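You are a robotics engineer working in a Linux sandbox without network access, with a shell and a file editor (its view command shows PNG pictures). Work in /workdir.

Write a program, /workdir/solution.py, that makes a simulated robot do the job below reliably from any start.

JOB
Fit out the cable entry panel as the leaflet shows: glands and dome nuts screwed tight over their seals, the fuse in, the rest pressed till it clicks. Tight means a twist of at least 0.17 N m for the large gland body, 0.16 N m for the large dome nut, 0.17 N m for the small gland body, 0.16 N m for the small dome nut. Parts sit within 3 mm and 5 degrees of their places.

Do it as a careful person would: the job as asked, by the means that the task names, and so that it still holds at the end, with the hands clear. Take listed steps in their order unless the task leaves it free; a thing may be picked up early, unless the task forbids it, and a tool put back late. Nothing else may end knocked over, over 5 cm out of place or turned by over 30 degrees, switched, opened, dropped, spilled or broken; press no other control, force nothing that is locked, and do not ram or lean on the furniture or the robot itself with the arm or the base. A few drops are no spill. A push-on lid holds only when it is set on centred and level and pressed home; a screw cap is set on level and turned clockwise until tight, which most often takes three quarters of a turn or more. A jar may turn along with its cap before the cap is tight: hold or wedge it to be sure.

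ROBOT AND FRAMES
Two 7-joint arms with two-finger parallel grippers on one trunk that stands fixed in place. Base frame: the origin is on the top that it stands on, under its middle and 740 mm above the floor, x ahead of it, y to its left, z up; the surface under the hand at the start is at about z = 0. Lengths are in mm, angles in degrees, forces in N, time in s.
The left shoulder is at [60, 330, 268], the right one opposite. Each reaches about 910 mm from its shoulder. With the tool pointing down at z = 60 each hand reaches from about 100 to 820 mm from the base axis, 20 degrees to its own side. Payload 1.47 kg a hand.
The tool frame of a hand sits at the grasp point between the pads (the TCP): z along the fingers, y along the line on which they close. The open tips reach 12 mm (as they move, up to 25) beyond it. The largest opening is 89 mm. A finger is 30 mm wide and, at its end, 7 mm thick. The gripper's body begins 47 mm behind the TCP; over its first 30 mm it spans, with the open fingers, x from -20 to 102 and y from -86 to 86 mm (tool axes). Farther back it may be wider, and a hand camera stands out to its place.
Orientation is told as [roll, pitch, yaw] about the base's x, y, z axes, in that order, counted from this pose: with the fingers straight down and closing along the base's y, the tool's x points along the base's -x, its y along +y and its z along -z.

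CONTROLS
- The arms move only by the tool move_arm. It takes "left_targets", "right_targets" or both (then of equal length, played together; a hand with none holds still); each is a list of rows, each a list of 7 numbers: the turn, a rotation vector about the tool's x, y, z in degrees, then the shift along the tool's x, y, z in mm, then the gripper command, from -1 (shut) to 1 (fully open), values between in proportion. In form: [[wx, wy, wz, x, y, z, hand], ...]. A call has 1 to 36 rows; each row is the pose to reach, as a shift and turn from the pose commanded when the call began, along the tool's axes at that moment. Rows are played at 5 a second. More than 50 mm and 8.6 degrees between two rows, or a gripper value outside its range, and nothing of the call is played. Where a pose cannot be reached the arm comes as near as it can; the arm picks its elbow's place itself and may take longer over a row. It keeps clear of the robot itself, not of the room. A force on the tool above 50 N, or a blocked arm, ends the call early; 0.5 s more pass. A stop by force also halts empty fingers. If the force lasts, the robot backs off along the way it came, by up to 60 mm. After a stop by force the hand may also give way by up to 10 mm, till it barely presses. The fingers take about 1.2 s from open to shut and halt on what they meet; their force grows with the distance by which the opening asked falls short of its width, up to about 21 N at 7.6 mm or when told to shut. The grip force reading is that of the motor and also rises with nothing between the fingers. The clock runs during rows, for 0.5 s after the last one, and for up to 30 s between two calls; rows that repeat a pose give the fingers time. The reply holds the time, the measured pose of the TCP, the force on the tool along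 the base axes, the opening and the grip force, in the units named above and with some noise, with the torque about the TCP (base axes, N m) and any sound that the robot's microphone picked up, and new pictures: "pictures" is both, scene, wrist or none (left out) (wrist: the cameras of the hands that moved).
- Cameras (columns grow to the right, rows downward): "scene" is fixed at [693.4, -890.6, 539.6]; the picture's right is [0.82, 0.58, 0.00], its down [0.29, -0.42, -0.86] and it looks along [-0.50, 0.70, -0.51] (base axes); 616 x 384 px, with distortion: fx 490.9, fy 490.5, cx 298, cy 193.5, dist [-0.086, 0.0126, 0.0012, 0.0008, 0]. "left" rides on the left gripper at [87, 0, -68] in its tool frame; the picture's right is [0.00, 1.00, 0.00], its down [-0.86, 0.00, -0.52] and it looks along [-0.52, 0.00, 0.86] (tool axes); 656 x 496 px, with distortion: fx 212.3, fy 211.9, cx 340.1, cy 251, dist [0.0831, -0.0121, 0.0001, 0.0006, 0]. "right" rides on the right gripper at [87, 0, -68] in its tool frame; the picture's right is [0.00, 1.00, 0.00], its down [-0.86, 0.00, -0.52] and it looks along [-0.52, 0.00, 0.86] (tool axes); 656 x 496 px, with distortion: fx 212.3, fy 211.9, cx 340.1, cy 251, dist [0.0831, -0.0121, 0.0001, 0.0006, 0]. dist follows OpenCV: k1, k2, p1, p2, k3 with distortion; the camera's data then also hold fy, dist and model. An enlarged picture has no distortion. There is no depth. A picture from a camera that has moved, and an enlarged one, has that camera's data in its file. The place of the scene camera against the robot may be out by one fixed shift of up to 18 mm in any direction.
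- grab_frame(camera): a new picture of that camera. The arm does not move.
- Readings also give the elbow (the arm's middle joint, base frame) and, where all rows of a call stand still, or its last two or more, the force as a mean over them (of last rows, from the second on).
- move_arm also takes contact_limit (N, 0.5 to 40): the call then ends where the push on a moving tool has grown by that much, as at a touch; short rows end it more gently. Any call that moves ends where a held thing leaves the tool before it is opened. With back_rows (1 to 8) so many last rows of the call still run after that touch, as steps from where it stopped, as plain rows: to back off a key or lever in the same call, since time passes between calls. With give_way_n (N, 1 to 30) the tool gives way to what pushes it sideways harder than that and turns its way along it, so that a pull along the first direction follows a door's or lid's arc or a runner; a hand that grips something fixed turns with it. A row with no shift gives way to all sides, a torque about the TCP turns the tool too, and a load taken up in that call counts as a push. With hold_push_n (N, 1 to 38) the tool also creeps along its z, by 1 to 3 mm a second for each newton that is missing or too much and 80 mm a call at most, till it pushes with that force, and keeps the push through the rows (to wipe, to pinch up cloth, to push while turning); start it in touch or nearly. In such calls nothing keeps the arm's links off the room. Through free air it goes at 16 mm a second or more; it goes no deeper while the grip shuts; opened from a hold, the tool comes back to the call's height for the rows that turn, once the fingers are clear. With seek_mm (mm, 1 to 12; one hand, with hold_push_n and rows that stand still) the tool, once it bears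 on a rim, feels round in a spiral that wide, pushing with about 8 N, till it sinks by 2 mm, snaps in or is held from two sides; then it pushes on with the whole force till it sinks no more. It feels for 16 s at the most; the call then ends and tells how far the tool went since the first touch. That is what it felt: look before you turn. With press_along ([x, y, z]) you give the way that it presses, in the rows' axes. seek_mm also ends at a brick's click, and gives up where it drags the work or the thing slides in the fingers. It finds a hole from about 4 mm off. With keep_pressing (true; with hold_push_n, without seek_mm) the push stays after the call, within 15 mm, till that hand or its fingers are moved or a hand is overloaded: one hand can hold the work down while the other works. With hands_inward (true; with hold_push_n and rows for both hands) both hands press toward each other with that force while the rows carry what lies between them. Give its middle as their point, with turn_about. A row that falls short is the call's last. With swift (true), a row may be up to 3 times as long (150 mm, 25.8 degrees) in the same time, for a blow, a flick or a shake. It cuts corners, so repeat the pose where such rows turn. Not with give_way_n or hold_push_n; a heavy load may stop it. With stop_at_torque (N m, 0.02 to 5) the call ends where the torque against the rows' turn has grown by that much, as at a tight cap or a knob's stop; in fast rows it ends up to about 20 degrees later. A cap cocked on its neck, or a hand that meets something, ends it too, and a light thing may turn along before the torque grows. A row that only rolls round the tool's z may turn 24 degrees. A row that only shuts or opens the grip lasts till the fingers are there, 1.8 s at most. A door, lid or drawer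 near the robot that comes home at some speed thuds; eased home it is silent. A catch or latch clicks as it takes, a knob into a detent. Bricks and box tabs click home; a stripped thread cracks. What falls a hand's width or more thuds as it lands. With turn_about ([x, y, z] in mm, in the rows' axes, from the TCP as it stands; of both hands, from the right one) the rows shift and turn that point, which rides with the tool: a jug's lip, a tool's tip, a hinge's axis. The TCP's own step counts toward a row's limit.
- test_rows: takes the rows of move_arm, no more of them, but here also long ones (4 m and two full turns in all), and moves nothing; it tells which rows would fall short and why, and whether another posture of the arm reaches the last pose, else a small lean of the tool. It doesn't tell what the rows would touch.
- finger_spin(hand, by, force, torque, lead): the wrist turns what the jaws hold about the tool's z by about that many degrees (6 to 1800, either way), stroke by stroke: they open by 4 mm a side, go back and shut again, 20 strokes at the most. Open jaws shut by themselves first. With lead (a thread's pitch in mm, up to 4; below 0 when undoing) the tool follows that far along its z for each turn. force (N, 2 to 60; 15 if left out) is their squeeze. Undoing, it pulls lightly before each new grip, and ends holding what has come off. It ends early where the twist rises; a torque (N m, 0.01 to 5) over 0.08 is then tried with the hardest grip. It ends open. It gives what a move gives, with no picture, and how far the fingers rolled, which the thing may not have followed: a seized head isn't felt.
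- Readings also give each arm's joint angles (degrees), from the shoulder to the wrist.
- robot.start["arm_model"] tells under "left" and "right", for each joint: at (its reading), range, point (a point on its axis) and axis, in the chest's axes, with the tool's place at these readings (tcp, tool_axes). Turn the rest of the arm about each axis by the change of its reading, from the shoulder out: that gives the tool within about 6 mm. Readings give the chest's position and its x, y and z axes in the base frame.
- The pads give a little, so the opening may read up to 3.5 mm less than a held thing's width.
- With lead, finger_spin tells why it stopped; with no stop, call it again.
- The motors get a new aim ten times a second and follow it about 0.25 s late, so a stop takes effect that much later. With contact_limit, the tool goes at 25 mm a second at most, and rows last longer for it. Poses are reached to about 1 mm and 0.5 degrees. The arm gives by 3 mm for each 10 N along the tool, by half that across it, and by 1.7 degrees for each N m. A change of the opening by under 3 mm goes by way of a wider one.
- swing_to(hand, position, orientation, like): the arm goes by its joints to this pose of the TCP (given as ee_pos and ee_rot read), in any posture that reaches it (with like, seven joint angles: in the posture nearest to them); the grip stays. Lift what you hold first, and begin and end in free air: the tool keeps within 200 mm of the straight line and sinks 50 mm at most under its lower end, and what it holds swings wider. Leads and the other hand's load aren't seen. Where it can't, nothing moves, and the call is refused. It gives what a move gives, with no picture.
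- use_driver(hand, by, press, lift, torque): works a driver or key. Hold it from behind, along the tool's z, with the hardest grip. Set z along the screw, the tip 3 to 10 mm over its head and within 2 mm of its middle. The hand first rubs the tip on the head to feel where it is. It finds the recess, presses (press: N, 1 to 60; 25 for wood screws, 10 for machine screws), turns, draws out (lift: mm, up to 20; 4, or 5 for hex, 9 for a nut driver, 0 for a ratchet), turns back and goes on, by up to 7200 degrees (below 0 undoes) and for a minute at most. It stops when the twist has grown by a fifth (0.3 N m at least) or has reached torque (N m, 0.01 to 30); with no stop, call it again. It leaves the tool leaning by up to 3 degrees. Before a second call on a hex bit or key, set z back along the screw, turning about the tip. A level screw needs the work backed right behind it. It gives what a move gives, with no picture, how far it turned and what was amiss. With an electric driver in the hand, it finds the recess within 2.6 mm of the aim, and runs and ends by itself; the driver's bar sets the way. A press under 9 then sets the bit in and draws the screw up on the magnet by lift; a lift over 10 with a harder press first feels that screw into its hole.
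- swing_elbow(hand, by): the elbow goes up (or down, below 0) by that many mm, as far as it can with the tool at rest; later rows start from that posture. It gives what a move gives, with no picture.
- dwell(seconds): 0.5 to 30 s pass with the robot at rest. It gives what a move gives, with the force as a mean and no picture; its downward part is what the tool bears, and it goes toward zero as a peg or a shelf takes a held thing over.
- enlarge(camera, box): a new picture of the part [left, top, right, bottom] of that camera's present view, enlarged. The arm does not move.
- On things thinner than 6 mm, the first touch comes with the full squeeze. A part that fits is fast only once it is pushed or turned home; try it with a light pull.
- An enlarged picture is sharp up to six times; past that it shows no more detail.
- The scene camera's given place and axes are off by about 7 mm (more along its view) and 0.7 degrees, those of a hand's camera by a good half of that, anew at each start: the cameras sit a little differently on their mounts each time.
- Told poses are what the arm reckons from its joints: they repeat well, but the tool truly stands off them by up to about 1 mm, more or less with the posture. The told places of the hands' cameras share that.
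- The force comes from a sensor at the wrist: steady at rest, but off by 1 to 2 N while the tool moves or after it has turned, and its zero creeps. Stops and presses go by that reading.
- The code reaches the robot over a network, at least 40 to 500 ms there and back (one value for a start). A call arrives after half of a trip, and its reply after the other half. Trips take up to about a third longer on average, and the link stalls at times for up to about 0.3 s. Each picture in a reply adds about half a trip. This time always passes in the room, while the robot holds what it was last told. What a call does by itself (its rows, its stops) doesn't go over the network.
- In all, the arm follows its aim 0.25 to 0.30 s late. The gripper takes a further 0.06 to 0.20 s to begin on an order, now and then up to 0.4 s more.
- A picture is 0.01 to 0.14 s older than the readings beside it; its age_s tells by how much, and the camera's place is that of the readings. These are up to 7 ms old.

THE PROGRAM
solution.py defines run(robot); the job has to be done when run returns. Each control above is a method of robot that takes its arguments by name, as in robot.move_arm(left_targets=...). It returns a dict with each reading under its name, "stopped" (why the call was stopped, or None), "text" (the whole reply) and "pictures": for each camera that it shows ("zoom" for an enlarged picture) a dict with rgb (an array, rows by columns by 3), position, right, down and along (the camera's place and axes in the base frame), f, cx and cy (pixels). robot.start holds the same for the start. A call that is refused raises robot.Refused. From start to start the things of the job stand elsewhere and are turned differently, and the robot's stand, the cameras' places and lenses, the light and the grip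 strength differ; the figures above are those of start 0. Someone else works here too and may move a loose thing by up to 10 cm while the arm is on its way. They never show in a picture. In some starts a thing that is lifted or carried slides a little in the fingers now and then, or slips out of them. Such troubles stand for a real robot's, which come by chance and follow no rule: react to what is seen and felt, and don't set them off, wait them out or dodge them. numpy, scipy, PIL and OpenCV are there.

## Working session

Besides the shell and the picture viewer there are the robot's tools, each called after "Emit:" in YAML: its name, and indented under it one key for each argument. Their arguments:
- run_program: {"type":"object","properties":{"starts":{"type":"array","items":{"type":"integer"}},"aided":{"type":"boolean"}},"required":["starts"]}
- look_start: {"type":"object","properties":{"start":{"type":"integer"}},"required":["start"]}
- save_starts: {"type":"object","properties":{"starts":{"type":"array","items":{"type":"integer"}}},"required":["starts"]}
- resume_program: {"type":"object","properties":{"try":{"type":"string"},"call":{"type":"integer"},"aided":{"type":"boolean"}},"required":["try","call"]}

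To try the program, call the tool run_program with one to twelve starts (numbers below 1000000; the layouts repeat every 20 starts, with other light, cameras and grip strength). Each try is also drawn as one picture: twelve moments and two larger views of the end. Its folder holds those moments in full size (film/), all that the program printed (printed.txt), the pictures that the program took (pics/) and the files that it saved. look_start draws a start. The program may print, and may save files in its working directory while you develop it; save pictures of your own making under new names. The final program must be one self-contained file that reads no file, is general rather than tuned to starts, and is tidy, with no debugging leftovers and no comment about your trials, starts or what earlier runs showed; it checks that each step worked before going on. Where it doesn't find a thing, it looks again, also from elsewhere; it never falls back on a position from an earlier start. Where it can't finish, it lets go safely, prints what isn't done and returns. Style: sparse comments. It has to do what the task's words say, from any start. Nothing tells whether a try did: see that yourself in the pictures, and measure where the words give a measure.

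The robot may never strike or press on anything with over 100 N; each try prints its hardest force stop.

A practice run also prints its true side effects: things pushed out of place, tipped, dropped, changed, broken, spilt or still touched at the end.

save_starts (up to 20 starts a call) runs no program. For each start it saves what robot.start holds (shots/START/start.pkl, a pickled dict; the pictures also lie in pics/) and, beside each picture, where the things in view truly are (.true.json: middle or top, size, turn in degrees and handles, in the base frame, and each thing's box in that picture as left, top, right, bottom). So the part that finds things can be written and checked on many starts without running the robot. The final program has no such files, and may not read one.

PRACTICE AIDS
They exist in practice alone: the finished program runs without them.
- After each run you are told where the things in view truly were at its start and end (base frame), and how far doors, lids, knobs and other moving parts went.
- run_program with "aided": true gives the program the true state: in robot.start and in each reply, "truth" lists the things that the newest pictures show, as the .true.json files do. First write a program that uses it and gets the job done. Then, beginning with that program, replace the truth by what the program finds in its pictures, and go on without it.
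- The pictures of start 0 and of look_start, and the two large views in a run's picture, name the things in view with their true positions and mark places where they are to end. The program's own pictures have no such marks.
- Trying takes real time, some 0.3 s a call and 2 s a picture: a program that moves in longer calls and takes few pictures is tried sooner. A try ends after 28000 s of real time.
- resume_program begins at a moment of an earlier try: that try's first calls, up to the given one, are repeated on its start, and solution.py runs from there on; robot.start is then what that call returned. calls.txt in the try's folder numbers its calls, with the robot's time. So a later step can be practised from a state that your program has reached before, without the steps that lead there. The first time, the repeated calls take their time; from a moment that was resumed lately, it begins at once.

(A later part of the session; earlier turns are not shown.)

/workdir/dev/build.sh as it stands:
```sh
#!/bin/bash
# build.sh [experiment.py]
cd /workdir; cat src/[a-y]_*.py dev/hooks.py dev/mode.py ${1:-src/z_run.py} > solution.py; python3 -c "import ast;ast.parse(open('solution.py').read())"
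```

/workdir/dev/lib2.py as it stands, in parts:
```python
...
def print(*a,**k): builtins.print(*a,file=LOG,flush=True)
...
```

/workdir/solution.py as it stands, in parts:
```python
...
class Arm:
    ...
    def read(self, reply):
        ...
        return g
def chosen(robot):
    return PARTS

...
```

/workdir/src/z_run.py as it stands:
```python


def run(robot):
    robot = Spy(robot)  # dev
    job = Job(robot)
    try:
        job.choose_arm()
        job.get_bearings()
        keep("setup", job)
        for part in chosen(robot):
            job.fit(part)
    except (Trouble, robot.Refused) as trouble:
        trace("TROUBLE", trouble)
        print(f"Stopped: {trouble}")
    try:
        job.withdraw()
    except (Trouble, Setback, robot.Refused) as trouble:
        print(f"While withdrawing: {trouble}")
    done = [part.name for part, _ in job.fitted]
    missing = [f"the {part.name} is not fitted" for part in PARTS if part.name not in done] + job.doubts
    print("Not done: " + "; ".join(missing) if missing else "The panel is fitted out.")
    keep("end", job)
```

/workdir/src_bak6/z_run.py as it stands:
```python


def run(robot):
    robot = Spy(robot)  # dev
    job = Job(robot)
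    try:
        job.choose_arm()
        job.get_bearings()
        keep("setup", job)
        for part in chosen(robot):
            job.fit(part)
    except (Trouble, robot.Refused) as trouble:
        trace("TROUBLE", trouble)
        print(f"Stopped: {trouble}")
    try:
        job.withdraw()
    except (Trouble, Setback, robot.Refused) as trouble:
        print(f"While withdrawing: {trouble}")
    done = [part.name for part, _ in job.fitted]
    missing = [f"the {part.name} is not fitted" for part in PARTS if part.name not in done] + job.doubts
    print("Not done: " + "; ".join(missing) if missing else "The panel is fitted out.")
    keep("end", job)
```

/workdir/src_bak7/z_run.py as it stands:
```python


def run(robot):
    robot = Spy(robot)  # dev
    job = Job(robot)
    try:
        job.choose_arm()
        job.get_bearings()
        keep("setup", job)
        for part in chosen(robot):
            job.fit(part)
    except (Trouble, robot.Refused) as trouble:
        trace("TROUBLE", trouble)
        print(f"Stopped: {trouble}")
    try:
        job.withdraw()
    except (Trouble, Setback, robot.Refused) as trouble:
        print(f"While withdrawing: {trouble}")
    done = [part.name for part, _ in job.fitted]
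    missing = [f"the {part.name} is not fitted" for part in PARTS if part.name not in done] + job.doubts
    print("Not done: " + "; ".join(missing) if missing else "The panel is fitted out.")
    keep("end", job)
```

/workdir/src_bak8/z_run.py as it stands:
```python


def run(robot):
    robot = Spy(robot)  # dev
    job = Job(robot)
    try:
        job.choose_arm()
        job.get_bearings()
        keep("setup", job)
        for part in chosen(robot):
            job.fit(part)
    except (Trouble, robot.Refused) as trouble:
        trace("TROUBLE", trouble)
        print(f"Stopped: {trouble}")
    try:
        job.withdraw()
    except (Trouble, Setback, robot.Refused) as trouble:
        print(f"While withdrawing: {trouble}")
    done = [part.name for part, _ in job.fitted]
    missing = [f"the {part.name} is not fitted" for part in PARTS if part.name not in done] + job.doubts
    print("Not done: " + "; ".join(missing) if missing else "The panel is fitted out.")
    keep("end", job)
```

```bash
cd /workdir; cat src/g_table.py; cat dev/ed.py; grep -il crack runs/*/log.txt | head
```

```text
# ---------------------------------------------------------------- what stands on the table

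CELL = 2.0
RACK = Shape(prism(0, 16, rectangle(60, 20)), period=180)
SOCKETS = ([-40, 0, 4], [0, 0, 4], [40, 0, 4])


class Thing:
    """A loose thing as seen from high up, with the parts that it has turned out not to be."""

    def __init__(self, foot, radius, tone, doubt, stray=False):
        self.foot, self.radius, self.tone, self.doubt, self.stray = foot, radius, tone, doubt, stray
        self.racked = 0 < foot[2] < 10
        self.is_not = set()

    def box(self):
        return column(level(self.foot), self.radius + 3, 37 if self.racked or self.stray else 32)

    def unlike(self, part):
        colour = tone_gap(self.tone, part.tone)
        size = 0 if self.racked else abs(self.radius - 0.45 * part.shape.across(0)) / 6
        standing = colour + size + (self.racked != (part.shape.height > 30.5))
        # A thing that was not there before may have fallen and lie in any way.
        return self.doubt + (min(standing, 0.5 + min(colour, 3) / 2) if self.stray else standing)


def tone_gap(a, b):
    return np.linalg.norm(np.subtract(a, b) / [0.5, 0.25, 0.25])


def rack_box(rack):
    return block(rack, [-60, -20, 0], [60, 20, 15.8])


def shroud(box):
    """Points all round a box."""
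    ring = polygon(1, 24) @ turn("z", 7.5)[:2, :2]
    ring = box.rounding * ring + np.sign(ring) * (box.half[:2] - box.rounding)
    return box.pose(np.vstack([at_height(ring, z) for z in np.linspace(-1, 1, 12) * box.half[2]]))


def blind(view, boxes):
    """A picture that is NaN where the boxes are in the way, and 0 elsewhere."""
    mask = np.zeros(view.size[::-1], np.uint8)
    for box in boxes:
        pixels = view.project(shroud(box))
        pixels = pixels[np.isfinite(pixels).all(1)]
        if len(pixels) > 2:
            cv2.fillConvexPoly(mask, cv2.convexHull(np.clip(pixels, -3000, 3000).astype(np.int32)), 1)
    return np.where(cv2.dilate(mask, np.ones((3, 3))), np.nan, 0).astype(np.float32)


def disc(radius):
    return cv2.getStructuringElement(cv2.MORPH_ELLIPSE, (2 * round(radius / CELL) + 1,) * 2)


def find_rack(taken, places):
    """The block with three sockets: the best match of its rectangle in the map of taken places."""
    offsets = at_height(grid(*[np.arange(-37, 38) * CELL] * 2), 0)
    best, best_score = None, 0.6
    for yaw in np.arange(0, 180, 3.0):
        gap = distance(block(level([0, 0, 0], yaw), [-60, -20, -99], [60, 20, 99]), offsets).reshape(75, 75)
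        inside, border = gap < -1, (gap > 1) & (gap < 11)
        scores = cv2.filter2D(taken, -1, (inside / inside.sum() - border / border.sum()).astype(np.float32))
        if scores.max() > best_score:
            best, best_score = level(places[np.unravel_index(scores.argmax(), scores.shape)] * [1, 1, 0], yaw), scores.max()
    trace("rack", best, best_score)
    return best


def table_map(middle, z):
    steps = np.arange(-500, 501, CELL)
    return at_height(grid(middle[0] + steps, middle[1] + steps), z).reshape(len(steps), len(steps), 3)


def take_stock(views, boxes, middle):
    """Carves away all places where some view shows bare table. Returns the rack and the things that are left."""
    places = table_map(middle, 10)
    blinds = [blind(view, boxes + view.fingers) for view in views]
    seen = np.array([view.at(view.matter + mask, places) for view, mask in zip(views, blinds)])
    taken = np.nan_to_num(np.fmin.reduce(seen)) > 0.4
    taken &= (np.linalg.norm(places - middle, axis=2) < 500) & (places[..., 0] > -90)
    for box in boxes:
        taken[taken] = distance(box, places[taken]) > 3
    taken = ndimage.binary_fill_holes(cv2.morphologyEx(taken.astype(np.uint8), cv2.MORPH_CLOSE, disc(4)))
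    tones = [view.tones + mask[..., None] for view, mask in zip(views, blinds)]

    def thing_at(foot, radius, z):
        points = foot + at_height(np.vstack([polygon(0.55 * radius, 12), polygon(0.8 * radius, 12)]), z)
        samples = np.vstack([view.at(tone, points) for view, tone in zip(views, tones)] + [np.zeros(3)])
        doubt = max(0.0, np.linalg.norm(foot - middle) - 380, 20 - foot[0]) / 60
        return Thing(foot, radius, np.nanmedian(samples, axis=0), doubt)

    things = []
    rack = find_rack(taken.astype(np.float32), places)
    if rack is not None:
        things += [thing_at(rack(socket), radius, 30) for socket, radius in zip(SOCKETS, (8, 3, 8))]
        taken &= distance(rack_box(rack), places) > 5
    depth = cv2.GaussianBlur(ndimage.distance_transform_edt(taken) * CELL, (0, 0), 1)
    while depth.max() > 4 and len(things) < 60:
        peak = np.unravel_index(depth.argmax(), depth.shape)
        radius, reach = depth[peak] + 0.7, np.linalg.norm(places - places[peak], axis=2)
        centre = places[(reach < radius + 4) & taken].mean(0)
        things.append(thing_at(centre * [1, 1, 0], radius, 12))
        depth[reach < radius + 9] = 0
    return rack, things


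def patches(maps, places, floor, views):
    """Things where all of the maps, or all but one or two, show something."""
    lowest = np.sort(maps, axis=0)[:3]
    signal = cv2.GaussianBlur(np.nansum(lowest, axis=0) / np.maximum(np.isfinite(lowest).sum(0), 2), (0, 0), 1.5)
    things = []
    while signal.max() > 0.35 and len(things) < 6:
        near = np.linalg.norm(places - places[np.unravel_index(signal.argmax(), signal.shape)], axis=2) < 28
        centre = np.average(places[near], axis=0, weights=signal[near] ** 3)
        samples = np.vstack([view.at(view.tones, centre + at_height(polygon(3, 6), 0)) for view in views] + [np.zeros(3)])
        things.append(Thing(np.r_[centre[:2], floor], 16, np.nanmedian(samples, axis=0), 1.5 - signal.max(), True))
        signal[np.linalg.norm(places - centre, axis=2) < 32] = 0
    return things


def flat_things(views, boxes, middle):
    """What may lie on the table and is too low to be carved out."""
    places = table_map(middle, 3)
    maps = np.array([view.at(view.matter + blind(view, boxes + view.fingers), places) for view in views])
    maps[:, (np.linalg.norm(places - middle, axis=2) > 450) | (places[..., 0] < 0)] = 0
    return patches(maps, places, 0, views)


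def things_on(panel, views, first_views, boxes):
    """What may lie on the panel, going by pictures from the same places that were taken while it was bare."""
    places = panel(at_height(grid(np.arange(-80, 81) * CELL, np.arange(-30, 31) * CELL), 6)).reshape(161, 61, 3)
    maps = [np.full(places.shape[:2], np.nan)]
    for view, first in zip(views, first_views):
        if view.pose.apart(first.pose) < 6:
            change = view.at(view.tones + blind(view, boxes + view.fingers)[..., None], places) - first.at(first.tones, places)
            change -= np.median(np.nan_to_num(change), axis=(0, 1))
            maps.append(np.clip(np.linalg.norm(change, axis=2) / 0.3, 0, 1))
    return patches(np.array(maps), places, PANEL_TOP, views)
def sub(f,a,b):
    f='/workdir/src/'+f if '/' not in f else f
    s=open(f).read(); assert s.count(a)==1,(f,s.count(a),a); open(f,'w').write(s.replace(a,b))
def between(f,a,b,new):
    f='/workdir/src/'+f if '/' not in f else f
    s=open(f).read(); assert s.count(a)==1,(f,s.count(a),a); i=s.index(a); j=s.index(b,i+1) if b else len(s); open(f,'w').write(s[:i]+new+s[j:])
```

```bash
cd /workdir; cat > dev/final.py <<'E'
"""Builds the final solution.py: src without the dev lines. Reports unused names and long lines."""
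import ast, glob, sys, builtins
text = ''.join(open(f).read() for f in sorted(glob.glob('/workdir/src/*.py')))
drop = set()
for node in ast.walk(ast.parse(text)):
    if isinstance(node, ast.Expr) and isinstance(node.value, ast.Call) and getattr(node.value.func, 'id', '') in ('trace', 'keep'):
        drop |= set(range(node.lineno, node.end_lineno + 1))
lines = [l for k, l in enumerate(text.split('\n'), 1) if k not in drop and not l.endswith('# dev')]
text = '\n'.join(lines).replace('chosen(robot)', 'PARTS')
tree = ast.parse(text)
out = sys.argv[1] if len(sys.argv) > 1 else '/workdir/solution.py'
open(out, 'w').write(text)
loads = {n.id for n in ast.walk(tree) if isinstance(n, ast.Name) and isinstance(n.ctx, ast.Load)}
attrs = {n.attr for n in ast.walk(tree) if isinstance(n, ast.Attribute) and isinstance(n.ctx, ast.Load)}
defined = set(dir(builtins))
for n in ast.walk(tree):
    if isinstance(n, (ast.FunctionDef, ast.ClassDef)):
        defined.add(n.name)
        if n.name not in loads | attrs and not n.name.startswith('__') and n.name != 'run': print('unused def', n.name)
    if isinstance(n, ast.arg): defined.add(n.arg)
    if isinstance(n, ast.alias): defined.add(n.asname or n.name)
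    if isinstance(n, ast.ExceptHandler): defined.add(n.name)
    if isinstance(n, ast.Name) and isinstance(n.ctx, ast.Store): defined.add(n.id)
    if isinstance(n, ast.Attribute) and isinstance(n.ctx, ast.Store) and n.attr not in attrs: print('unused attr', n.attr)
    if isinstance(n, ast.FunctionDef):
        names = [m for m in ast.walk(n) if isinstance(m, ast.Name)]
        used = {m.id for m in names if isinstance(m.ctx, ast.Load)}
        for name in {m.id for m in names if isinstance(m.ctx, ast.Store)} | {a.arg for a in n.args.args}:
            if name not in used and name not in ('_', 'self'): print('unused local', n.name, name)
for n in tree.body:
    if isinstance(n, ast.Assign):
        for m in ast.walk(n):
            if isinstance(m, ast.Name) and isinstance(m.ctx, ast.Store) and m.id not in loads: print('unused global', m.id)
print('undefined', loads - defined)
print(len(lines), 'lines;', sum(len(l) > 120 for l in lines), 'over 120; longest', max(map(len, lines)))
E
python3 dev/final.py /tmp/final.py; awk 'length>120 {print FILENAME": "FNR": "length}' /tmp/final.py | wc -l
```

```text
unused local find_leaflet support
unused local search row
unused local hunt row
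undefined set()
1825 lines; 26 over 120; longest 128
26
```

```bash
cd /workdir; dev/build.sh
```

```text
(no output)
```

Emit:
run_program:
  starts: [300,301,302,303,304,305,306,307,308,309,310,311]
  aided: true

```text
start 300: the program ran to its end; ended at 720 s after 718 calls; force stops 0; side effects: none; picture: runs/030_start300/film.png
truly, at the start (base frame, mm): red gland seal middle [167.0, -44.0, 11.0], turned -24.0 degrees; blue gland seal middle [214.0, 52.0, 11.0], turned -67.0 degrees; fuse middle [586.0, -307.0, 20.0], turned -41.0 degrees; large gland body middle [21.0, -151.0, 16.0], turned -25.0 degrees; large dome nut middle [297.0, -62.0, 11.0], turned -34.0 degrees; small gland body middle [89.0, -64.0, 16.0], turned -59.0 degrees; small dome nut middle [55.0, 68.0, 11.0], turned -55.0 degrees; mains inlet middle [483.0, -241.0, 14.0], turned -34.0 degrees; green indicator middle [616.0, -333.0, 22.0], turned -41.0 degrees; white grommet middle [386.0, -410.0, 9.0], turned -35.0 degrees; fuse holder middle [555.0, -281.0, 20.0], turned -41.0 degrees; fuse cap middle [499.0, -386.0, 7.0], turned -79.0 degrees; leaflet middle [488.0, 20.0, 133.0], turned -42.0 degrees; parts block middle [586.0, -307.0, 8.0], turned -41.0 degrees
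truly, at the end (base frame, mm): red gland seal middle [234.0, -141.0, 66.0], turned -52.0 degrees; blue gland seal middle [282.0, -188.0, 66.0], turned -109.0 degrees; fuse middle [303.0, -246.0, 50.0], turned -19.0 degrees; large gland body middle [234.0, -141.0, 53.0], turned 107.0 degrees; large dome nut middle [234.0, -141.0, 72.0], turned -65.0 degrees; small gland body middle [281.0, -188.0, 53.0], turned -57.0 degrees; small dome nut middle [281.0, -188.0, 72.0], turned -155.0 degrees; mains inlet middle [376.0, -249.0, 43.0], turned -45.0 degrees; green indicator middle [338.0, -211.0, 43.0], turned -18.0 degrees; white grommet middle [339.0, -286.0, 47.0], turned -86.0 degrees; fuse holder middle [303.0, -246.0, 41.0], turned -22.0 degrees; fuse cap middle [303.0, -246.0, 63.0], turned -60.0 degrees; leaflet middle [488.0, 20.0, 133.0], turned -42.0 degrees; parts block middle [584.0, -307.0, 8.0], turned -41.0 degrees
The panel is fitted out.

start 301: the program ran to its end; ended at 716 s after 451 calls; force stops 0; side effects: none; picture: runs/030_start301/film.png
truly, at the start (base frame, mm): red gland seal middle [474.0, 365.0, 11.0], turned -161.0 degrees; blue gland seal middle [515.0, 409.0, 11.0], turned -131.0 degrees; fuse middle [239.0, -48.0, 20.0], turned -126.0 degrees; large gland body middle [390.0, 447.0, 16.0], turned -116.0 degrees; large dome nut middle [440.0, 196.0, 11.0], turned -76.0 degrees; small gland body middle [434.0, 508.0, 16.0], turned -105.0 degrees; small dome nut middle [447.0, 304.0, 11.0], turned -108.0 degrees; mains inlet middle [51.0, 79.0, 14.0], turned -128.0 degrees; green indicator middle [216.0, -81.0, 22.0], turned -126.0 degrees; white grommet middle [118.0, -87.0, 9.0], turned -117.0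 degrees; fuse holder middle [263.0, -16.0, 20.0], turned -126.0 degrees; fuse cap middle [136.0, -17.0, 7.0], turned -109.0 degrees; leaflet middle [553.0, -17.0, 133.0], turned -130.0 degrees; parts block middle [239.0, -48.0, 8.0], turned -126.0 degrees
truly, at the end (base frame, mm): red gland seal middle [354.0, 261.0, 66.0], turned -175.0 degrees; blue gland seal middle [307.0, 214.0, 66.0], turned -171.0 degrees; fuse middle [249.0, 193.0, 50.0], turned -79.0 degrees; large gland body middle [354.0, 261.0, 53.0], turned 77.0 degrees; large dome nut middle [354.0, 261.0, 72.0], turned 110.0 degrees; small gland body middle [307.0, 214.0, 53.0], turned 65.0 degrees; small dome nut middle [307.0, 214.0, 72.0], turned 145.0 degrees; mains inlet middle [246.0, 119.0, 43.0], turned -135.0 degrees; green indicator middle [284.0, 157.0, 43.0], turned -87.0 degrees; white grommet middle [209.0, 156.0, 47.0], turned -169.0 degrees; fuse holder middle [249.0, 192.0, 41.0], turned -102.0 degrees; fuse cap middle [249.0, 192.0, 63.0], turned -70.0 degrees; parts block middle [239.0, -47.0, 8.0], turned -126.0 degrees; leaflet middle [553.0, -17.0, 133.0], turned -130.0 degrees
The panel is fitted out.

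start 302: the program ran to its end; ended at 963 s after 531 calls; force stops 0; side effects: none; picture: runs/030_start302/film.png
truly, at the start (base frame, mm): red gland seal middle [156.0, 31.0, 11.0], turned -75.0 degrees; blue gland seal middle [112.0, 103.0, 11.0], turned -58.0 degrees; fuse middle [507.0, -163.0, 20.0], turned -62.0 degrees; large gland body middle [140.0, -93.0, 16.0], turned -73.0 degrees; large dome nut middle [320.0, 87.0, 11.0], turned 7.0 degrees; small gland body middle [79.0, -54.0, 16.0], turned -43.0 degrees; small dome nut middle [84.0, 47.0, 11.0], turned -1.0 degrees; mains inlet middle [477.0, -320.0, 14.0], turned -10.0 degrees; green indicator middle [526.0, -198.0, 22.0], turned -62.0 degrees; white grommet middle [404.0, -364.0, 9.0], turned -63.0 degrees; fuse holder middle [488.0, -127.0, 20.0], turned -62.0 degrees; fuse cap middle [468.0, -402.0, 7.0], turned -80.0 degrees; leaflet middle [521.0, 99.0, 133.0], turned -47.0 degrees; parts block middle [507.0, -163.0, 8.0], turned -62.0 degrees
truly, at the end (base frame, mm): red gland seal middle [269.0, -106.0, 66.0], turned -103.0 degrees; blue gland seal middle [316.0, -153.0, 66.0], turned -115.0 degrees; fuse middle [338.0, -210.0, 50.0], turned -53.0 degrees; large gland body middle [269.0, -105.0, 53.0], turned 107.0 degrees; large dome nut middle [269.0, -105.0, 72.0], turned -127.0 degrees; small gland body middle [317.0, -153.0, 53.0], turned -55.0 degrees; small dome nut middle [317.0, -153.0, 72.0], turned -86.0 degrees; mains inlet middle [412.0, -214.0, 43.0], turned -45.0 degrees; green indicator middle [373.0, -175.0, 43.0], turned -50.0 degrees; white grommet middle [375.0, -250.0, 47.0], turned 41.0 degrees; fuse holder middle [338.0, -211.0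, 41.0], turned -68.0 degrees; fuse cap middle [338.0, -211.0, 63.0], turned -42.0 degrees; parts block middle [506.0, -163.0, 8.0], turned -61.0 degrees; leaflet middle [521.0, 99.0, 133.0], turned -47.0 degrees
small gland body: the fingers could not get down beside it; trying again
The panel is fitted out.

start 303: the program ran to its end; ended at 725 s after 468 calls; force stops 0; side effects: none; picture: runs/030_start303/film.png
truly, at the start (base frame, mm): red gland seal middle [159.0, 1.0, 11.0], turned -26.0 degrees; blue gland seal middle [184.0, 57.0, 11.0], turned -58.0 degrees; fuse middle [579.0, -336.0, 20.0], turned -33.0 degrees; large gland body middle [95.0, -70.0, 16.0], turned -24.0 degrees; large dome nut middle [231.0, -9.0, 11.0], turned -48.0 degrees; small gland body middle [30.0, -124.0, 16.0], turned -14.0 degrees; small dome nut middle [274.0, 93.0, 11.0], turned 12.0 degrees; mains inlet middle [340.0, -431.0, 14.0], turned -44.0 degrees; green indicator middle [613.0, -358.0, 22.0], turned -33.0 degrees; white grommet middle [530.0, -380.0, 9.0], turned -60.0 degrees; fuse holder middle [546.0, -314.0, 20.0], turned -33.0 degrees; fuse cap middle [435.0, -356.0, 7.0], turned -23.0 degrees; leaflet middle [505.0, -44.0, 133.0], turned -42.0 degrees; parts block middle [579.0, -336.0, 8.0], turned -33.0 degrees
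truly, at the end (base frame, mm): blue gland seal middle [281.0, -188.0, 66.0], turned -99.0 degrees; fuse middle [303.0, -246.0, 50.0], turned -16.0 degrees; large gland body middle [234.0, -141.0, 53.0], turned -12.0 degrees; large dome nut middle [234.0, -141.0, 72.0], turned 175.0 degrees; small gland body middle [281.0, -188.0, 53.0], turned 3.0 degrees; small dome nut middle [281.0, -188.0, 72.0], turned -157.0 degrees; mains inlet middle [376.0, -249.0, 43.0], turned -45.0 degrees; green indicator middle [338.0, -211.0, 43.0], turned -10.0 degrees; white grommet middle [339.0, -286.0, 47.0], turned 24.0 degrees; fuse holder middle [303.0, -246.0, 41.0], turned -14.0 degrees; fuse cap middle [303.0, -246.0, 63.0], turned -4.0 degrees; leaflet middle [505.0, -44.0, 133.0], turned -42.0 degrees; parts block middle [578.0, -336.0, 8.0], turned -33.0 degrees
The panel is fitted out.

start 304: the program ran to its end; ended at 689 s after 473 calls; force stops 0; side effects: none; picture: runs/030_start304/film.png
truly, at the start (base frame, mm): red gland seal middle [124.0, -61.0, 11.0], turned -48.0 degrees; blue gland seal middle [79.0, 60.0, 11.0], turned -17.0 degrees; fuse middle [475.0, -161.0, 20.0], turned -42.0 degrees; large gland body middle [276.0, 0.0, 16.0], turned 1.0 degrees; large dome nut middle [235.0, 121.0, 11.0], turned -15.0 degrees; small gland body middle [116.0, 23.0, 16.0], turned -18.0 degrees; small dome nut middle [277.0, 192.0, 11.0], turned -26.0 degrees; mains inlet middle [461.0, -306.0, 14.0], turned 15.0 degrees; green indicator middle [504.0, -188.0, 22.0], turned -42.0 degrees; white grommet middle [469.0, -379.0, 9.0], turned -48.0 degrees; fuse holder middle [445.0, -135.0, 20.0], turned -42.0 degrees; fuse cap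 middle [397.0, -303.0, 7.0], turned -51.0 degrees; parts block middle [475.0, -161.0, 8.0], turned -42.0 degrees; leaflet middle [591.0, 34.0, 133.0], turned -33.0 degrees
truly, at the end (base frame, mm): red gland seal middle [234.0, -70.0, 66.0], turned -75.0 degrees; blue gland seal middle [281.0, -118.0, 66.0], turned -63.0 degrees; fuse middle [302.0, -175.0, 50.0], turned -20.0 degrees; large gland body middle [234.0, -70.0, 53.0], turned -64.0 degrees; large dome nut middle [234.0, -70.0, 72.0], turned -57.0 degrees; small gland body middle [281.0, -117.0, 53.0], turned 14.0 degrees; small dome nut middle [281.0, -117.0, 72.0], turned 156.0 degrees; mains inlet middle [376.0, -178.0, 43.0], turned -45.0 degrees; green indicator middle [338.0, -140.0, 43.0], turned -23.0 degrees; white grommet middle [339.0, -215.0, 47.0], turned -56.0 degrees; fuse holder middle [303.0, -175.0, 41.0], turned -40.0 degrees; fuse cap middle [303.0, -175.0, 63.0], turned -18.0 degrees; parts block middle [473.0, -161.0, 8.0], turned -42.0 degrees; leaflet middle [591.0, 34.0, 133.0], turned -33.0 degrees
The panel is fitted out.

start 305: the program ran to its end; ended at 677 s after 446 calls; force stops 0; side effects: none; picture: runs/030_start305/film.png
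truly, at the start (base frame, mm): red gland seal middle [459.0, 378.0, 11.0], turned -120.0 degrees; blue gland seal middle [567.0, 365.0, 11.0], turned -111.0 degrees; fuse middle [187.0, -96.0, 20.0], turned -162.0 degrees; large gland body middle [375.0, 466.0, 16.0], turned -118.0 degrees; large dome nut middle [436.0, 223.0, 11.0], turned -95.0 degrees; small gland body middle [447.0, 515.0, 16.0], turned -104.0 degrees; small dome nut middle [596.0, 292.0, 11.0], turned -128.0 degrees; mains inlet middle [150.0, 170.0, 14.0], turned -129.0 degrees; green indicator middle [149.0, -108.0, 22.0], turned -162.0 degrees; white grommet middle [110.0, -6.0, 9.0], turned -118.0 degrees; fuse holder middle [225.0, -83.0, 20.0], turned -162.0 degrees; leaflet middle [548.0, 17.0, 133.0], turned -144.0 degrees; parts block middle [187.0, -96.0, 8.0], turned -162.0 degrees
truly, at the end (base frame, mm): red gland seal middle [355.0, 261.0, 66.0], turned -133.0 degrees; blue gland seal middle [307.0, 214.0, 66.0], turned -136.0 degrees; large gland body middle [354.0, 261.0, 53.0], turned 77.0 degrees; large dome nut middle [354.0, 261.0, 72.0], turned -129.0 degrees; small gland body middle [307.0, 214.0, 53.0], turned 65.0 degrees; small dome nut middle [307.0, 214.0, 72.0], turned 27.0 degrees; mains inlet middle [246.0, 119.0, 43.0], turned -135.0 degrees; green indicator middle [284.0, 157.0, 43.0], turned -124.0 degrees; white grommet middle [209.0, 156.0, 47.0], turned -107.0 degrees; fuse holder middle [249.0, 192.0, 41.0], turned -123.0 degrees; fuse cap middle [249.0, 192.0, 64.0], turned -124.0 degrees; parts block middle [187.0, -95.0, 8.0], turned -162.0 degrees; leaflet middle [548.0, 17.0, 133.0], turned -144.0 degrees
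The panel is fitted out.

start 306: the program ran to its end; ended at 687 s after 462 calls; force stops 0; side effects: none; picture: runs/030_start306/film.png
truly, at the start (base frame, mm): red gland seal middle [175.0, 38.0, 11.0], turned -77.0 degrees; blue gland seal middle [54.0, -48.0, 11.0], turned -14.0 degrees; fuse middle [601.0, -195.0, 20.0], turned -74.0 degrees; large gland body middle [53.0, -131.0, 16.0], turned -31.0 degrees; large dome nut middle [249.0, -17.0, 11.0], turned 5.0 degrees; small gland body middle [121.0, -57.0, 16.0], turned -37.0 degrees; small dome nut middle [120.0, 106.0, 11.0], turned -2.0 degrees; mains inlet middle [446.0, -345.0, 14.0], turned -42.0 degrees; green indicator middle [612.0, -234.0, 22.0], turned -74.0 degrees; white grommet middle [530.0, -364.0, 9.0], turned -28.0 degrees; fuse holder middle [590.0, -157.0, 20.0], turned -74.0 degrees; fuse cap middle [455.0, -239.0, 7.0], turned -18.0 degrees; parts block middle [601.0, -195.0, 8.0], turned -74.0 degrees; leaflet middle [419.0, 70.0, 133.0], turned -32.0 degrees
truly, at the end (base frame, mm): red gland seal middle [235.0, -141.0, 66.0], turned -104.0 degrees; blue gland seal middle [281.0, -188.0, 66.0], turned -72.0 degrees; fuse middle [302.0, -246.0, 50.0], turned -70.0 degrees; large gland body middle [234.0, -141.0, 53.0], turned 108.0 degrees; large dome nut middle [234.0, -141.0, 72.0], turned -7.0 degrees; small gland body middle [281.0, -188.0, 53.0], turned 3.0 degrees; small dome nut middle [281.0, -188.0, 72.0], turned 145.0 degrees; mains inlet middle [376.0, -249.0, 43.0], turned -45.0 degrees; green indicator middle [338.0, -211.0, 43.0], turned -66.0 degrees; white grommet middle [339.0, -286.0, 47.0], turned -94.0 degrees; fuse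 holder middle [303.0, -246.0, 41.0], turned -70.0 degrees; fuse cap middle [303.0, -246.0, 63.0], turned -14.0 degrees; leaflet middle [419.0, 70.0, 133.0], turned -32.0 degrees; parts block middle [599.0, -196.0, 8.0], turned -74.0 degrees
blue gland seal: the fingers could not get down beside it; trying again
The panel is fitted out.

start 307: the program ran to its end; ended at 650 s after 449 calls; force stops 0; side effects: none; picture: runs/030_start307/film.png
truly, at the start (base frame, mm): red gland seal middle [459.0, 310.0, 11.0], turned -99.0 degrees; blue gland seal middle [506.0, 261.0, 11.0], turned -170.0 degrees; large gland body middle [319.0, 388.0, 16.0], turned -100.0 degrees; large dome nut middle [485.0, 164.0, 11.0], turned -133.0 degrees; small gland body middle [475.0, 506.0, 16.0], turned -93.0 degrees; small dome nut middle [547.0, 200.0, 11.0], turned -74.0 degrees; mains inlet middle [144.0, 47.0, 14.0], turned -99.0 degrees; green indicator middle [214.0, -92.0, 22.0], turned -115.0 degrees; white grommet middle [138.0, -37.0, 9.0], turned -143.0 degrees; fuse holder middle [249.0, -20.0, 20.0], turned -115.0 degrees; leaflet middle [562.0, 4.0, 133.0], turned -136.0 degrees; parts block middle [231.0, -56.0, 8.0], turned -115.0 degrees
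truly, at the end (base frame, mm): red gland seal middle [354.0, 261.0, 66.0], turned -112.0 degrees; blue gland seal middle [307.0, 213.0, 66.0], turned -180.0 degrees; fuse middle [249.0, 192.0, 50.0], turned -94.0 degrees; large gland body middle [354.0, 261.0, 53.0], turned 77.0 degrees; large dome nut middle [354.0, 261.0, 72.0], turned 112.0 degrees; small gland body middle [307.0, 214.0, 53.0], turned 64.0 degrees; small dome nut middle [307.0, 214.0, 72.0], turned 87.0 degrees; mains inlet middle [246.0, 119.0, 43.0], turned -135.0 degrees; green indicator middle [284.0, 157.0, 43.0], turned -78.0 degrees; white grommet middle [209.0, 156.0, 47.0], turned -140.0 degrees; fuse holder middle [249.0, 192.0, 41.0], turned -91.0 degrees; fuse cap middle [249.0, 192.0, 63.0], turned -109.0 degrees; parts block middle [231.0, -55.0, 8.0], turned -115.0 degrees; leaflet middle [562.0, 4.0, 133.0], turned -136.0 degrees
The panel is fitted out.

start 308: the program ran to its end; ended at 772 s after 494 calls; force stops 0; side effects: none; picture: runs/030_start308/film.png
truly, at the start (base frame, mm): red gland seal middle [94.0, -12.0, 11.0], turned -25.0 degrees; blue gland seal middle [190.0, 127.0, 11.0], turned -23.0 degrees; fuse middle [465.0, -203.0, 20.0], turned -61.0 degrees; large gland body middle [301.0, -59.0, 16.0], turned -12.0 degrees; large dome nut middle [336.0, 14.0, 11.0], turned 0.0 degrees; small gland body middle [66.0, -186.0, 16.0], turned -38.0 degrees; small dome nut middle [275.0, 48.0, 11.0], turned -29.0 degrees; mains inlet middle [347.0, -415.0, 14.0], turned -31.0 degrees; green indicator middle [485.0, -238.0, 22.0], turned -61.0 degrees; white grommet middle [527.0, -279.0, 9.0], turned -65.0 degrees; fuse holder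 middle [446.0, -168.0, 20.0], turned -61.0 degrees; fuse cap middle [444.0, -331.0, 7.0], turned -40.0 degrees; leaflet middle [537.0, 31.0, 133.0], turned -49.0 degrees; parts block middle [465.0, -203.0, 8.0], turned -61.0 degrees
truly, at the end (base frame, mm): red gland seal middle [234.0, -140.0, 66.0], turned -67.0 degrees; blue gland seal middle [281.0, -188.0, 66.0], turned -65.0 degrees; fuse middle [303.0, -246.0, 50.0], turned -57.0 degrees; large gland body middle [234.0, -141.0, 53.0], turned 168.0 degrees; large dome nut middle [234.0, -141.0, 72.0], turned 53.0 degrees; small gland body middle [281.0, -188.0, 53.0], turned -117.0 degrees; small dome nut middle [281.0, -188.0, 72.0], turned 148.0 degrees; mains inlet middle [376.0, -249.0, 43.0], turned -45.0 degrees; green indicator middle [338.0, -211.0, 43.0], turned -53.0 degrees; white grommet middle [339.0, -286.0, 47.0], turned -100.0 degrees; fuse holder middle [303.0, -246.0, 41.0], turned -72.0 degrees; fuse cap middle [303.0, -246.0, 63.0], turned -21.0 degrees; parts block middle [464.0, -204.0, 8.0], turned -61.0 degrees; leaflet middle [537.0, 31.0, 133.0], turned -49.0 degrees
The panel is fitted out.

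start 309: the program ran to its end; ended at 738 s after 451 calls; force stops 0; side effects: none; picture: runs/030_start309/film.png
truly, at the start (base frame, mm): red gland seal middle [213.0, 16.0, 11.0], turned -67.0 degrees; blue gland seal middle [291.0, 57.0, 11.0], turned -41.0 degrees; fuse middle [508.0, -186.0, 20.0], turned -39.0 degrees; large gland body middle [130.0, -87.0, 16.0], turned -20.0 degrees; large dome nut middle [125.0, 22.0, 11.0], turned -28.0 degrees; small gland body middle [28.0, -87.0, 16.0], turned -61.0 degrees; small dome nut middle [209.0, 108.0, 11.0], turned 6.0 degrees; mains inlet middle [474.0, -370.0, 14.0], turned -9.0 degrees; green indicator middle [539.0, -211.0, 22.0], turned -39.0 degrees; white grommet middle [559.0, -352.0, 9.0], turned -35.0 degrees; fuse holder middle [477.0, -161.0, 20.0], turned -39.0 degrees; fuse cap middle [520.0, -113.0, 7.0], turned -22.0 degrees; leaflet middle [560.0, 77.0, 133.0], turned -36.0 degrees; parts block middle [508.0, -186.0, 8.0], turned -39.0 degrees
truly, at the end (base frame, mm): red gland seal middle [270.0, -105.0, 66.0], turned -79.0 degrees; blue gland seal middle [317.0, -153.0, 66.0], turned -66.0 degrees; fuse middle [338.0, -211.0, 50.0], turned -27.0 degrees; large gland body middle [269.0, -105.0, 53.0], turned -13.0 degrees; large dome nut middle [269.0, -105.0, 72.0], turned -65.0 degrees; small gland body middle [317.0, -153.0, 53.0], turned 64.0 degrees; small dome nut middle [317.0, -153.0, 72.0], turned 147.0 degrees; mains inlet middle [411.0, -214.0, 43.0], turned -45.0 degrees; green indicator middle [373.0, -175.0, 43.0], turned -28.0 degrees; white grommet middle [375.0, -250.0, 47.0], turned 55.0 degrees; fuse holder middle [338.0, -211.0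, 41.0], turned -31.0 degrees; fuse cap middle [338.0, -211.0, 63.0], turned -29.0 degrees; parts block middle [507.0, -186.0, 8.0], turned -39.0 degrees; leaflet middle [560.0, 77.0, 133.0], turned -36.0 degrees
The panel is fitted out.

start 310: the program ran to its end; ended at 643 s after 456 calls; force stops 0; side effects: none; picture: runs/030_start310/film.png
truly, at the start (base frame, mm): red gland seal middle [442.0, 122.0, 11.0], turned -152.0 degrees; blue gland seal middle [474.0, 359.0, 11.0], turned -150.0 degrees; fuse middle [268.0, -44.0, 20.0], turned -156.0 degrees; large gland body middle [293.0, 322.0, 16.0], turned -117.0 degrees; large dome nut middle [473.0, 199.0, 11.0], turned -79.0 degrees; small gland body middle [461.0, 302.0, 16.0], turned -128.0 degrees; small dome nut middle [575.0, 349.0, 11.0], turned -87.0 degrees; mains inlet middle [141.0, 28.0, 14.0], turned -74.0 degrees; green indicator middle [231.0, -60.0, 22.0], turned -156.0 degrees; white grommet middle [182.0, -159.0, 9.0], turned -104.0 degrees; fuse holder middle [304.0, -28.0, 20.0], turned -156.0 degrees; fuse cap middle [170.0, -80.0, 7.0], turned -158.0 degrees; leaflet middle [561.0, -20.0, 133.0], turned -126.0 degrees; parts block middle [268.0, -44.0, 8.0], turned -156.0 degrees
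truly, at the end (base frame, mm): fuse middle [249.0, 122.0, 50.0], turned -141.0 degrees; large gland body middle [354.0, 190.0, 53.0], turned 79.0 degrees; large dome nut middle [354.0, 190.0, 72.0], turned -140.0 degrees; small gland body middle [307.0, 143.0, 53.0], turned 53.0 degrees; small dome nut middle [307.0, 143.0, 72.0], turned 73.0 degrees; mains inlet middle [246.0, 48.0, 43.0], turned -135.0 degrees; green indicator middle [284.0, 86.0, 43.0], turned -143.0 degrees; white grommet middle [209.0, 85.0, 47.0], turned -13.0 degrees; fuse holder middle [249.0, 122.0, 41.0], turned -143.0 degrees; fuse cap middle [249.0, 122.0, 63.0], turned -130.0 degrees; parts block middle [268.0, -44.0, 8.0], turned -156.0 degrees; leaflet middle [561.0, -20.0, 133.0], turned -126.0 degrees
mains inlet: it is no longer where it was seen; trying again
The panel is fitted out.

start 311: the program ran to its end; ended at 681 s after 451 calls; force stops 0; side effects: none; picture: runs/030_start311/film.png
truly, at the start (base frame, mm): red gland seal middle [304.0, 6.0, 11.0], turned -25.0 degrees; blue gland seal middle [124.0, 3.0, 11.0], turned -14.0 degrees; fuse middle [596.0, -211.0, 20.0], turned -23.0 degrees; large gland body middle [120.0, -171.0, 16.0], turned -29.0 degrees; large dome nut middle [357.0, 118.0, 11.0], turned -58.0 degrees; small gland body middle [87.0, -71.0, 16.0], turned -24.0 degrees; small dome nut middle [174.0, 166.0, 11.0], turned -4.0 degrees; mains inlet middle [467.0, -172.0, 14.0], turned 19.0 degrees; green indicator middle [633.0, -226.0, 22.0], turned -23.0 degrees; white grommet middle [471.0, -397.0, 9.0], turned -15.0 degrees; fuse holder middle [559.0, -195.0, 20.0], turned -23.0 degrees; fuse cap middle [531.0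, -247.0, 7.0], turned -40.0 degrees; leaflet middle [631.0, 10.0, 133.0], turned -51.0 degrees; parts block middle [596.0, -211.0, 8.0], turned -23.0 degrees
truly, at the end (base frame, mm): red gland seal middle [269.0, -106.0, 66.0], turned -38.0 degrees; blue gland seal middle [317.0, -153.0, 66.0], turned -55.0 degrees; fuse middle [338.0, -211.0, 50.0], turned -15.0 degrees; large gland body middle [269.0, -105.0, 53.0], turned -133.0 degrees; large dome nut middle [269.0, -105.0, 72.0], turned -10.0 degrees; small gland body middle [317.0, -153.0, 53.0], turned 4.0 degrees; small dome nut middle [317.0, -153.0, 72.0], turned 148.0 degrees; mains inlet middle [411.0, -214.0, 43.0], turned -45.0 degrees; green indicator middle [373.0, -175.0, 43.0], turned -12.0 degrees; white grommet middle [375.0, -250.0, 47.0], turned 89.0 degrees; fuse holder middle [338.0, -211.0, 41.0], turned -14.0 degrees; fuse cap middle [338.0, -211.0, 63.0], turned -32.0 degrees; parts block middle [594.0, -211.0, 8.0], turned -22.0 degrees; leaflet middle [631.0, 10.0, 133.0], turned -51.0 degrees
The panel is fitted out.
```

```bash
cd /workdir; grep -A40 "===== fuse cap" runs/030_start305/log.txt | cut -c1-210 | tail -28; for r in runs/030_*; do echo ${r:14} $(grep -c SETBACK $r/log.txt) $(grep -c "no way" $r/log.txt) $(grep -c BUMP $r/log.txt) pops=$(grep -c "pop" $r/log.txt) $(grep YAWS $r/log.txt | tail -1 | cut -c1-140); done
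```

```text
651 ===== fuse cap
651   way to [50.44,45.9,175.0] 92.2 at 175.0
653    move 9  p[50.6,45.8,174.9] e[0.16,-0.1,-0.1] yaw180.4 F[-0.1,-0.1,-0.2] M0.00 o16.8 q7 45.5  
653  examine [137.44,46.31,0.0] fuse cap 0.79 TRUTH e[0.26,-0.2,-0.01] foot0.0 yaw-163.0 eyaw-0.0 tilt0
655    move 1  p[50.8,45.8,174.8] e[0.33,-0.08,-0.18] yaw180.4 F[0.0,-0.2,0.1] M0.00 o26.9 q7 45.4  
655   way to [137.26,45.8,64.95] 89.79 at 174.98
657    move 6  p[138.2,45.9,65.4] e[0.94,0.1,0.45] yaw195.2 F[-0.1,-0.2,-0.1] M0.00 o26.9 q7 41.4  
657  grip [<[137.26,45.8,28.45] y-165.0 t0.0>,195.0,15.8,26.8,None] 89.79 [2.0,-59.3,79.1,157.6,67.8,66.0,41.4]
657  low 0.78 [0.01,-0.06,0.17] TRUTH e[0.26,-0.26,0.17] foot0.0 yaw-163.0 eyaw-0.0 tilt0
659    move 2  p[137.4,45.8,57.0] e[0.14,0.06,0.05] yaw195.2 F[-0.1,-0.3,0.0] M0.00 o26.9 q7 41.0  
662    move 11 {contact_limit:6} p[137.5,45.7,28.4] e[0.21,-0.05,-0.06] yaw195.2 F[0.2,0.0,0.2] M0.01 o26.9 q7 38.7  
663    move 1  p[137.5,45.8,28.4] e[0.21,0.05,-0.06] yaw195.2 F[0.1,0.0,0.0] M0.00 o16.0 q7 38.7  
664    move 1  p[137.6,45.8,28.4] e[0.31,0.05,-0.06] yaw195.2 F[-0.1,0.1,-0.1] M0.00 o16.0 q7 38.7  
664   way to [249.3,192.83,101.23] 89.92 at 101.23
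666    move 8  p[249.6,193.4,100.9] e[0.3,0.57,-0.33] yaw234.1 F[0.0,0.1,-0.2] M0.00 o16.0 q7 48.9  
666  in hand 0.78 [-0.07,0.08,-0.08] [0.15,0.18,-0.0] TRUTH e[0.42,-0.04,-0.25] foot73.0 yaw-124.0 eyaw-0.0 tilt0
666  socket 0.91 [0.79,0.19,0.0] [0.37,-0.16,-20.0]
668    move 2  p[249.4,193.2,94.6] e[-0.24,0.32,0.46] yaw234.0 F[-0.1,0.1,-0.2] M0.00 o16.0 q7 52.9  
671    move 12 {contact_limit:4} p[250.0,192.5,85.7] e[0.4,-0.43,1.76] yaw234.0 F[-0.5,0.6,2.9] M0.00 o16.0 q7 58.5  
671  inserted 0.26 4
672    move 1  p[249.7,192.7,84.4] e[0.1,-0.23,0.46] yaw234.0 F[0.0,0.0,0.1] M0.00 o27.2 q7 58.4  ['heard: snap']
673    move 3  p[249.8,192.1,108.6] e[0.36,-0.32,0.37] yaw234.0 F[0.1,-0.1,-0.3] M-0.01 o27.2 q7 59.7  
673  inspect 0.81 <[249.56,192.27,57.79] y39.0 t0.0> proud 1.79 TRUTH e[0.56,0.27,0.79] foot57.0 yaw-124.0 eyaw-0.0 tilt0
675    move 2  p[249.8,192.2,110.4] e[0.3,-0.16,0.4] yaw234.0 F[-0.1,-0.1,-0.2] M0.00 o27.2 q7 59.7  
676    move 5  p[249.4,192.5,220.4] e[-0.15,0.16,0.4] yaw234.1 F[0.1,0.0,0.0] M0.00 o27.2 q7 61.2  
300 0 44 0 pops=0 544 YAWS {large gla:107.0,large dom:-65.0,small gla:-57.0,small dom:-155.0}
301 0 0 0 pops=0 523 YAWS {large gla:77.0,large dom:110.0,small gla:65.0,small dom:145.0}
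302 1 0 0 pops=0 760 YAWS {large gla:107.0,large dom:-127.0,small gla:-55.0,small dom:-86.0}
303 0 0 0 pops=0 545 YAWS {large gla:-12.0,large dom:175.0,small gla:3.0,small dom:-157.0}
304 0 0 0 pops=0 522 YAWS {large gla:-64.0,large dom:-57.0,small gla:14.0,small dom:156.0}
305 0 0 0 pops=0 472 YAWS {large gla:77.0,large dom:-129.0,small gla:65.0,small dom:27.0}
306 1 0 0 pops=0 520 YAWS {large gla:108.0,large dom:-7.0,small gla:3.0,small dom:145.0}
307 0 0 0 pops=0 485 YAWS {large gla:77.0,large dom:112.0,small gla:64.0,small dom:87.0}
308 0 0 0 pops=0 594 YAWS {large gla:168.0,large dom:53.0,small gla:-117.0,small dom:148.0}
309 0 1 0 pops=0 552 YAWS {large gla:-13.0,large dom:-65.0,small gla:64.0,small dom:147.0}
310 1 0 0 pops=0 430 YAWS {large gla:79.0,large dom:-140.0,small gla:53.0,small dom:73.0}
311 0 1 0 pops=0 515 YAWS {large gla:-133.0,large dom:-10.0,small gla:4.0,small dom:148.0}
```

View /workdir/runs/030_start305/film.png

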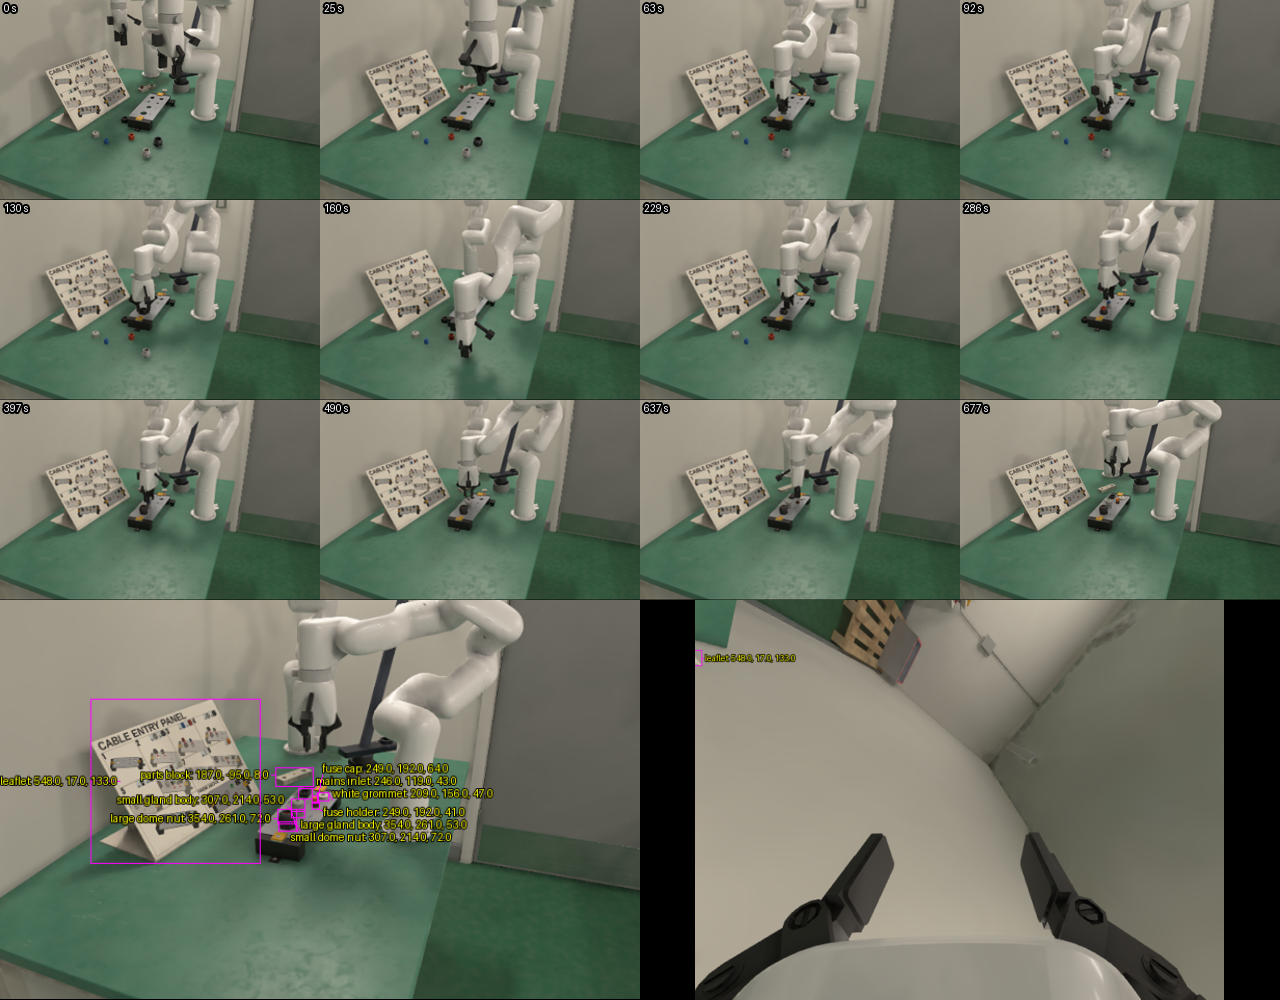

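```bash
cd /workdir; for r in runs/030_*; do echo -n "${r:14}: "; sed -n '/===== fuse cap/,$p' $r/log.txt | grep -E "inserted|heard|pressed|inspect" | sed -E 's/.*(heard: [a-z ]+).*/\1/; s/.*inspect ([0-9.]+) .*proud ([-0-9.]+).*foot([0-9.]+).*/insp(\2,true \3)/; s/^[0-9]+ +//' | tr '\n' ';' | cut -c1-200; echo; done; echo; for r in runs/030_*; do echo -n "${r:14}: "; grep -E "=====|heard" $r/log.txt | sed -E 's/.*(heard: [a-z ]+).*/\1/; s/.*===== //' | tr '\n' ';' | sed 's/.*green indicator/ind/' | cut -c1-200; echo; done
```

```text
300: inserted 0.79 4;insp(1.81,true 57.0);heard: snap;pressed fuse cap 11 5 0;insp(0.53,true 56.0);

301: inserted -0.34 4;insp(1.15,true 57.0);heard: snap;pressed fuse cap 11 5 0;insp(0.58,true 56.0);

302: inserted 0.6 4;insp(2.26,true 57.0);heard: snap;pressed fuse cap 9 5 0;insp(0.63,true 56.0);

303: inserted 0.56 4;insp(1.45,true 57.0);heard: snap;pressed fuse cap 11 5 0;insp(0.1,true 56.0);

304: inserted -0.13 4;insp(1.45,true 57.0);heard: snap;pressed fuse cap 11 5 0;insp(0.32,true 56.0);

305: inserted 0.26 4;heard: snap;insp(1.79,true 57.0);

306: inserted 0.33 4;insp(1.11,true 57.0);heard: snap;pressed fuse cap 11 5 0;insp(0.43,true 56.0);

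307: inserted 0.39 4;insp(1.32,true 57.0);heard: snap;pressed fuse cap 9 5 0;insp(0.48,true 56.0);

308: inserted 0.85 4;insp(0.9,true 57.0);heard: snap;pressed fuse cap 11 5 0;insp(0.52,true 56.0);

309: inserted 0.8 4;insp(2.18,true 57.0);heard: snap;pressed fuse cap 11 5 0;insp(0.55,true 56.0);

310: inserted 0.48 4;insp(2.32,true 57.0);heard: snap;pressed fuse cap 11 5 0;insp(0.53,true 56.0);

311: inserted -0.19 4;insp(1.18,true 57.0);heard: snap;pressed fuse cap 11 5 0;insp(-0.04,true 56.0);


300: ind;heard: snap;mains inlet;heard: snap;fuse holder;heard: snap;white grommet;heard: snap;fuse;fuse cap;heard: snap;

301: ind;heard: snap;mains inlet;heard: snap;fuse holder;heard: snap;white grommet;heard: snap;fuse;fuse cap;heard: snap;

302: ind;heard: snap;mains inlet;heard: snap;fuse holder;heard: snap;white grommet;heard: snap;fuse;fuse cap;heard: snap;

303: ind;heard: snap;mains inlet;heard: snap;fuse holder;heard: snap;white grommet;heard: snap;fuse;fuse cap;heard: snap;

304: ind;heard: snap;mains inlet;heard: snap;fuse holder;heard: snap;white grommet;heard: snap;fuse;fuse cap;heard: snap;

305: ind;heard: snap;mains inlet;mains inlet;heard: snap;fuse holder;heard: snap;white grommet;heard: snap;fuse;fuse cap;heard: snap;

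306: ind;heard: snap;mains inlet;heard: snap;fuse holder;heard: snap;white grommet;heard: snap;fuse;fuse cap;heard: snap;

307: ind;heard: snap;mains inlet;heard: snap;fuse holder;heard: snap;white grommet;heard: snap;fuse;fuse cap;heard: snap;

308: ind;heard: snap;mains inlet;heard: snap;fuse holder;heard: snap;white grommet;heard: snap;fuse;fuse cap;heard: snap;

309: ind;heard: snap;mains inlet;heard: snap;fuse holder;heard: snap;white grommet;heard: snap;fuse;fuse cap;heard: snap;

310: ind;heard: snap;mains inlet;mains inlet;heard: snap;fuse holder;heard: snap;white grommet;heard: snap;fuse;fuse cap;heard: snap;

311: ind;heard: snap;mains inlet;heard: snap;fuse holder;heard: snap;white grommet;heard: snap;fuse;fuse cap;heard: snap;
```

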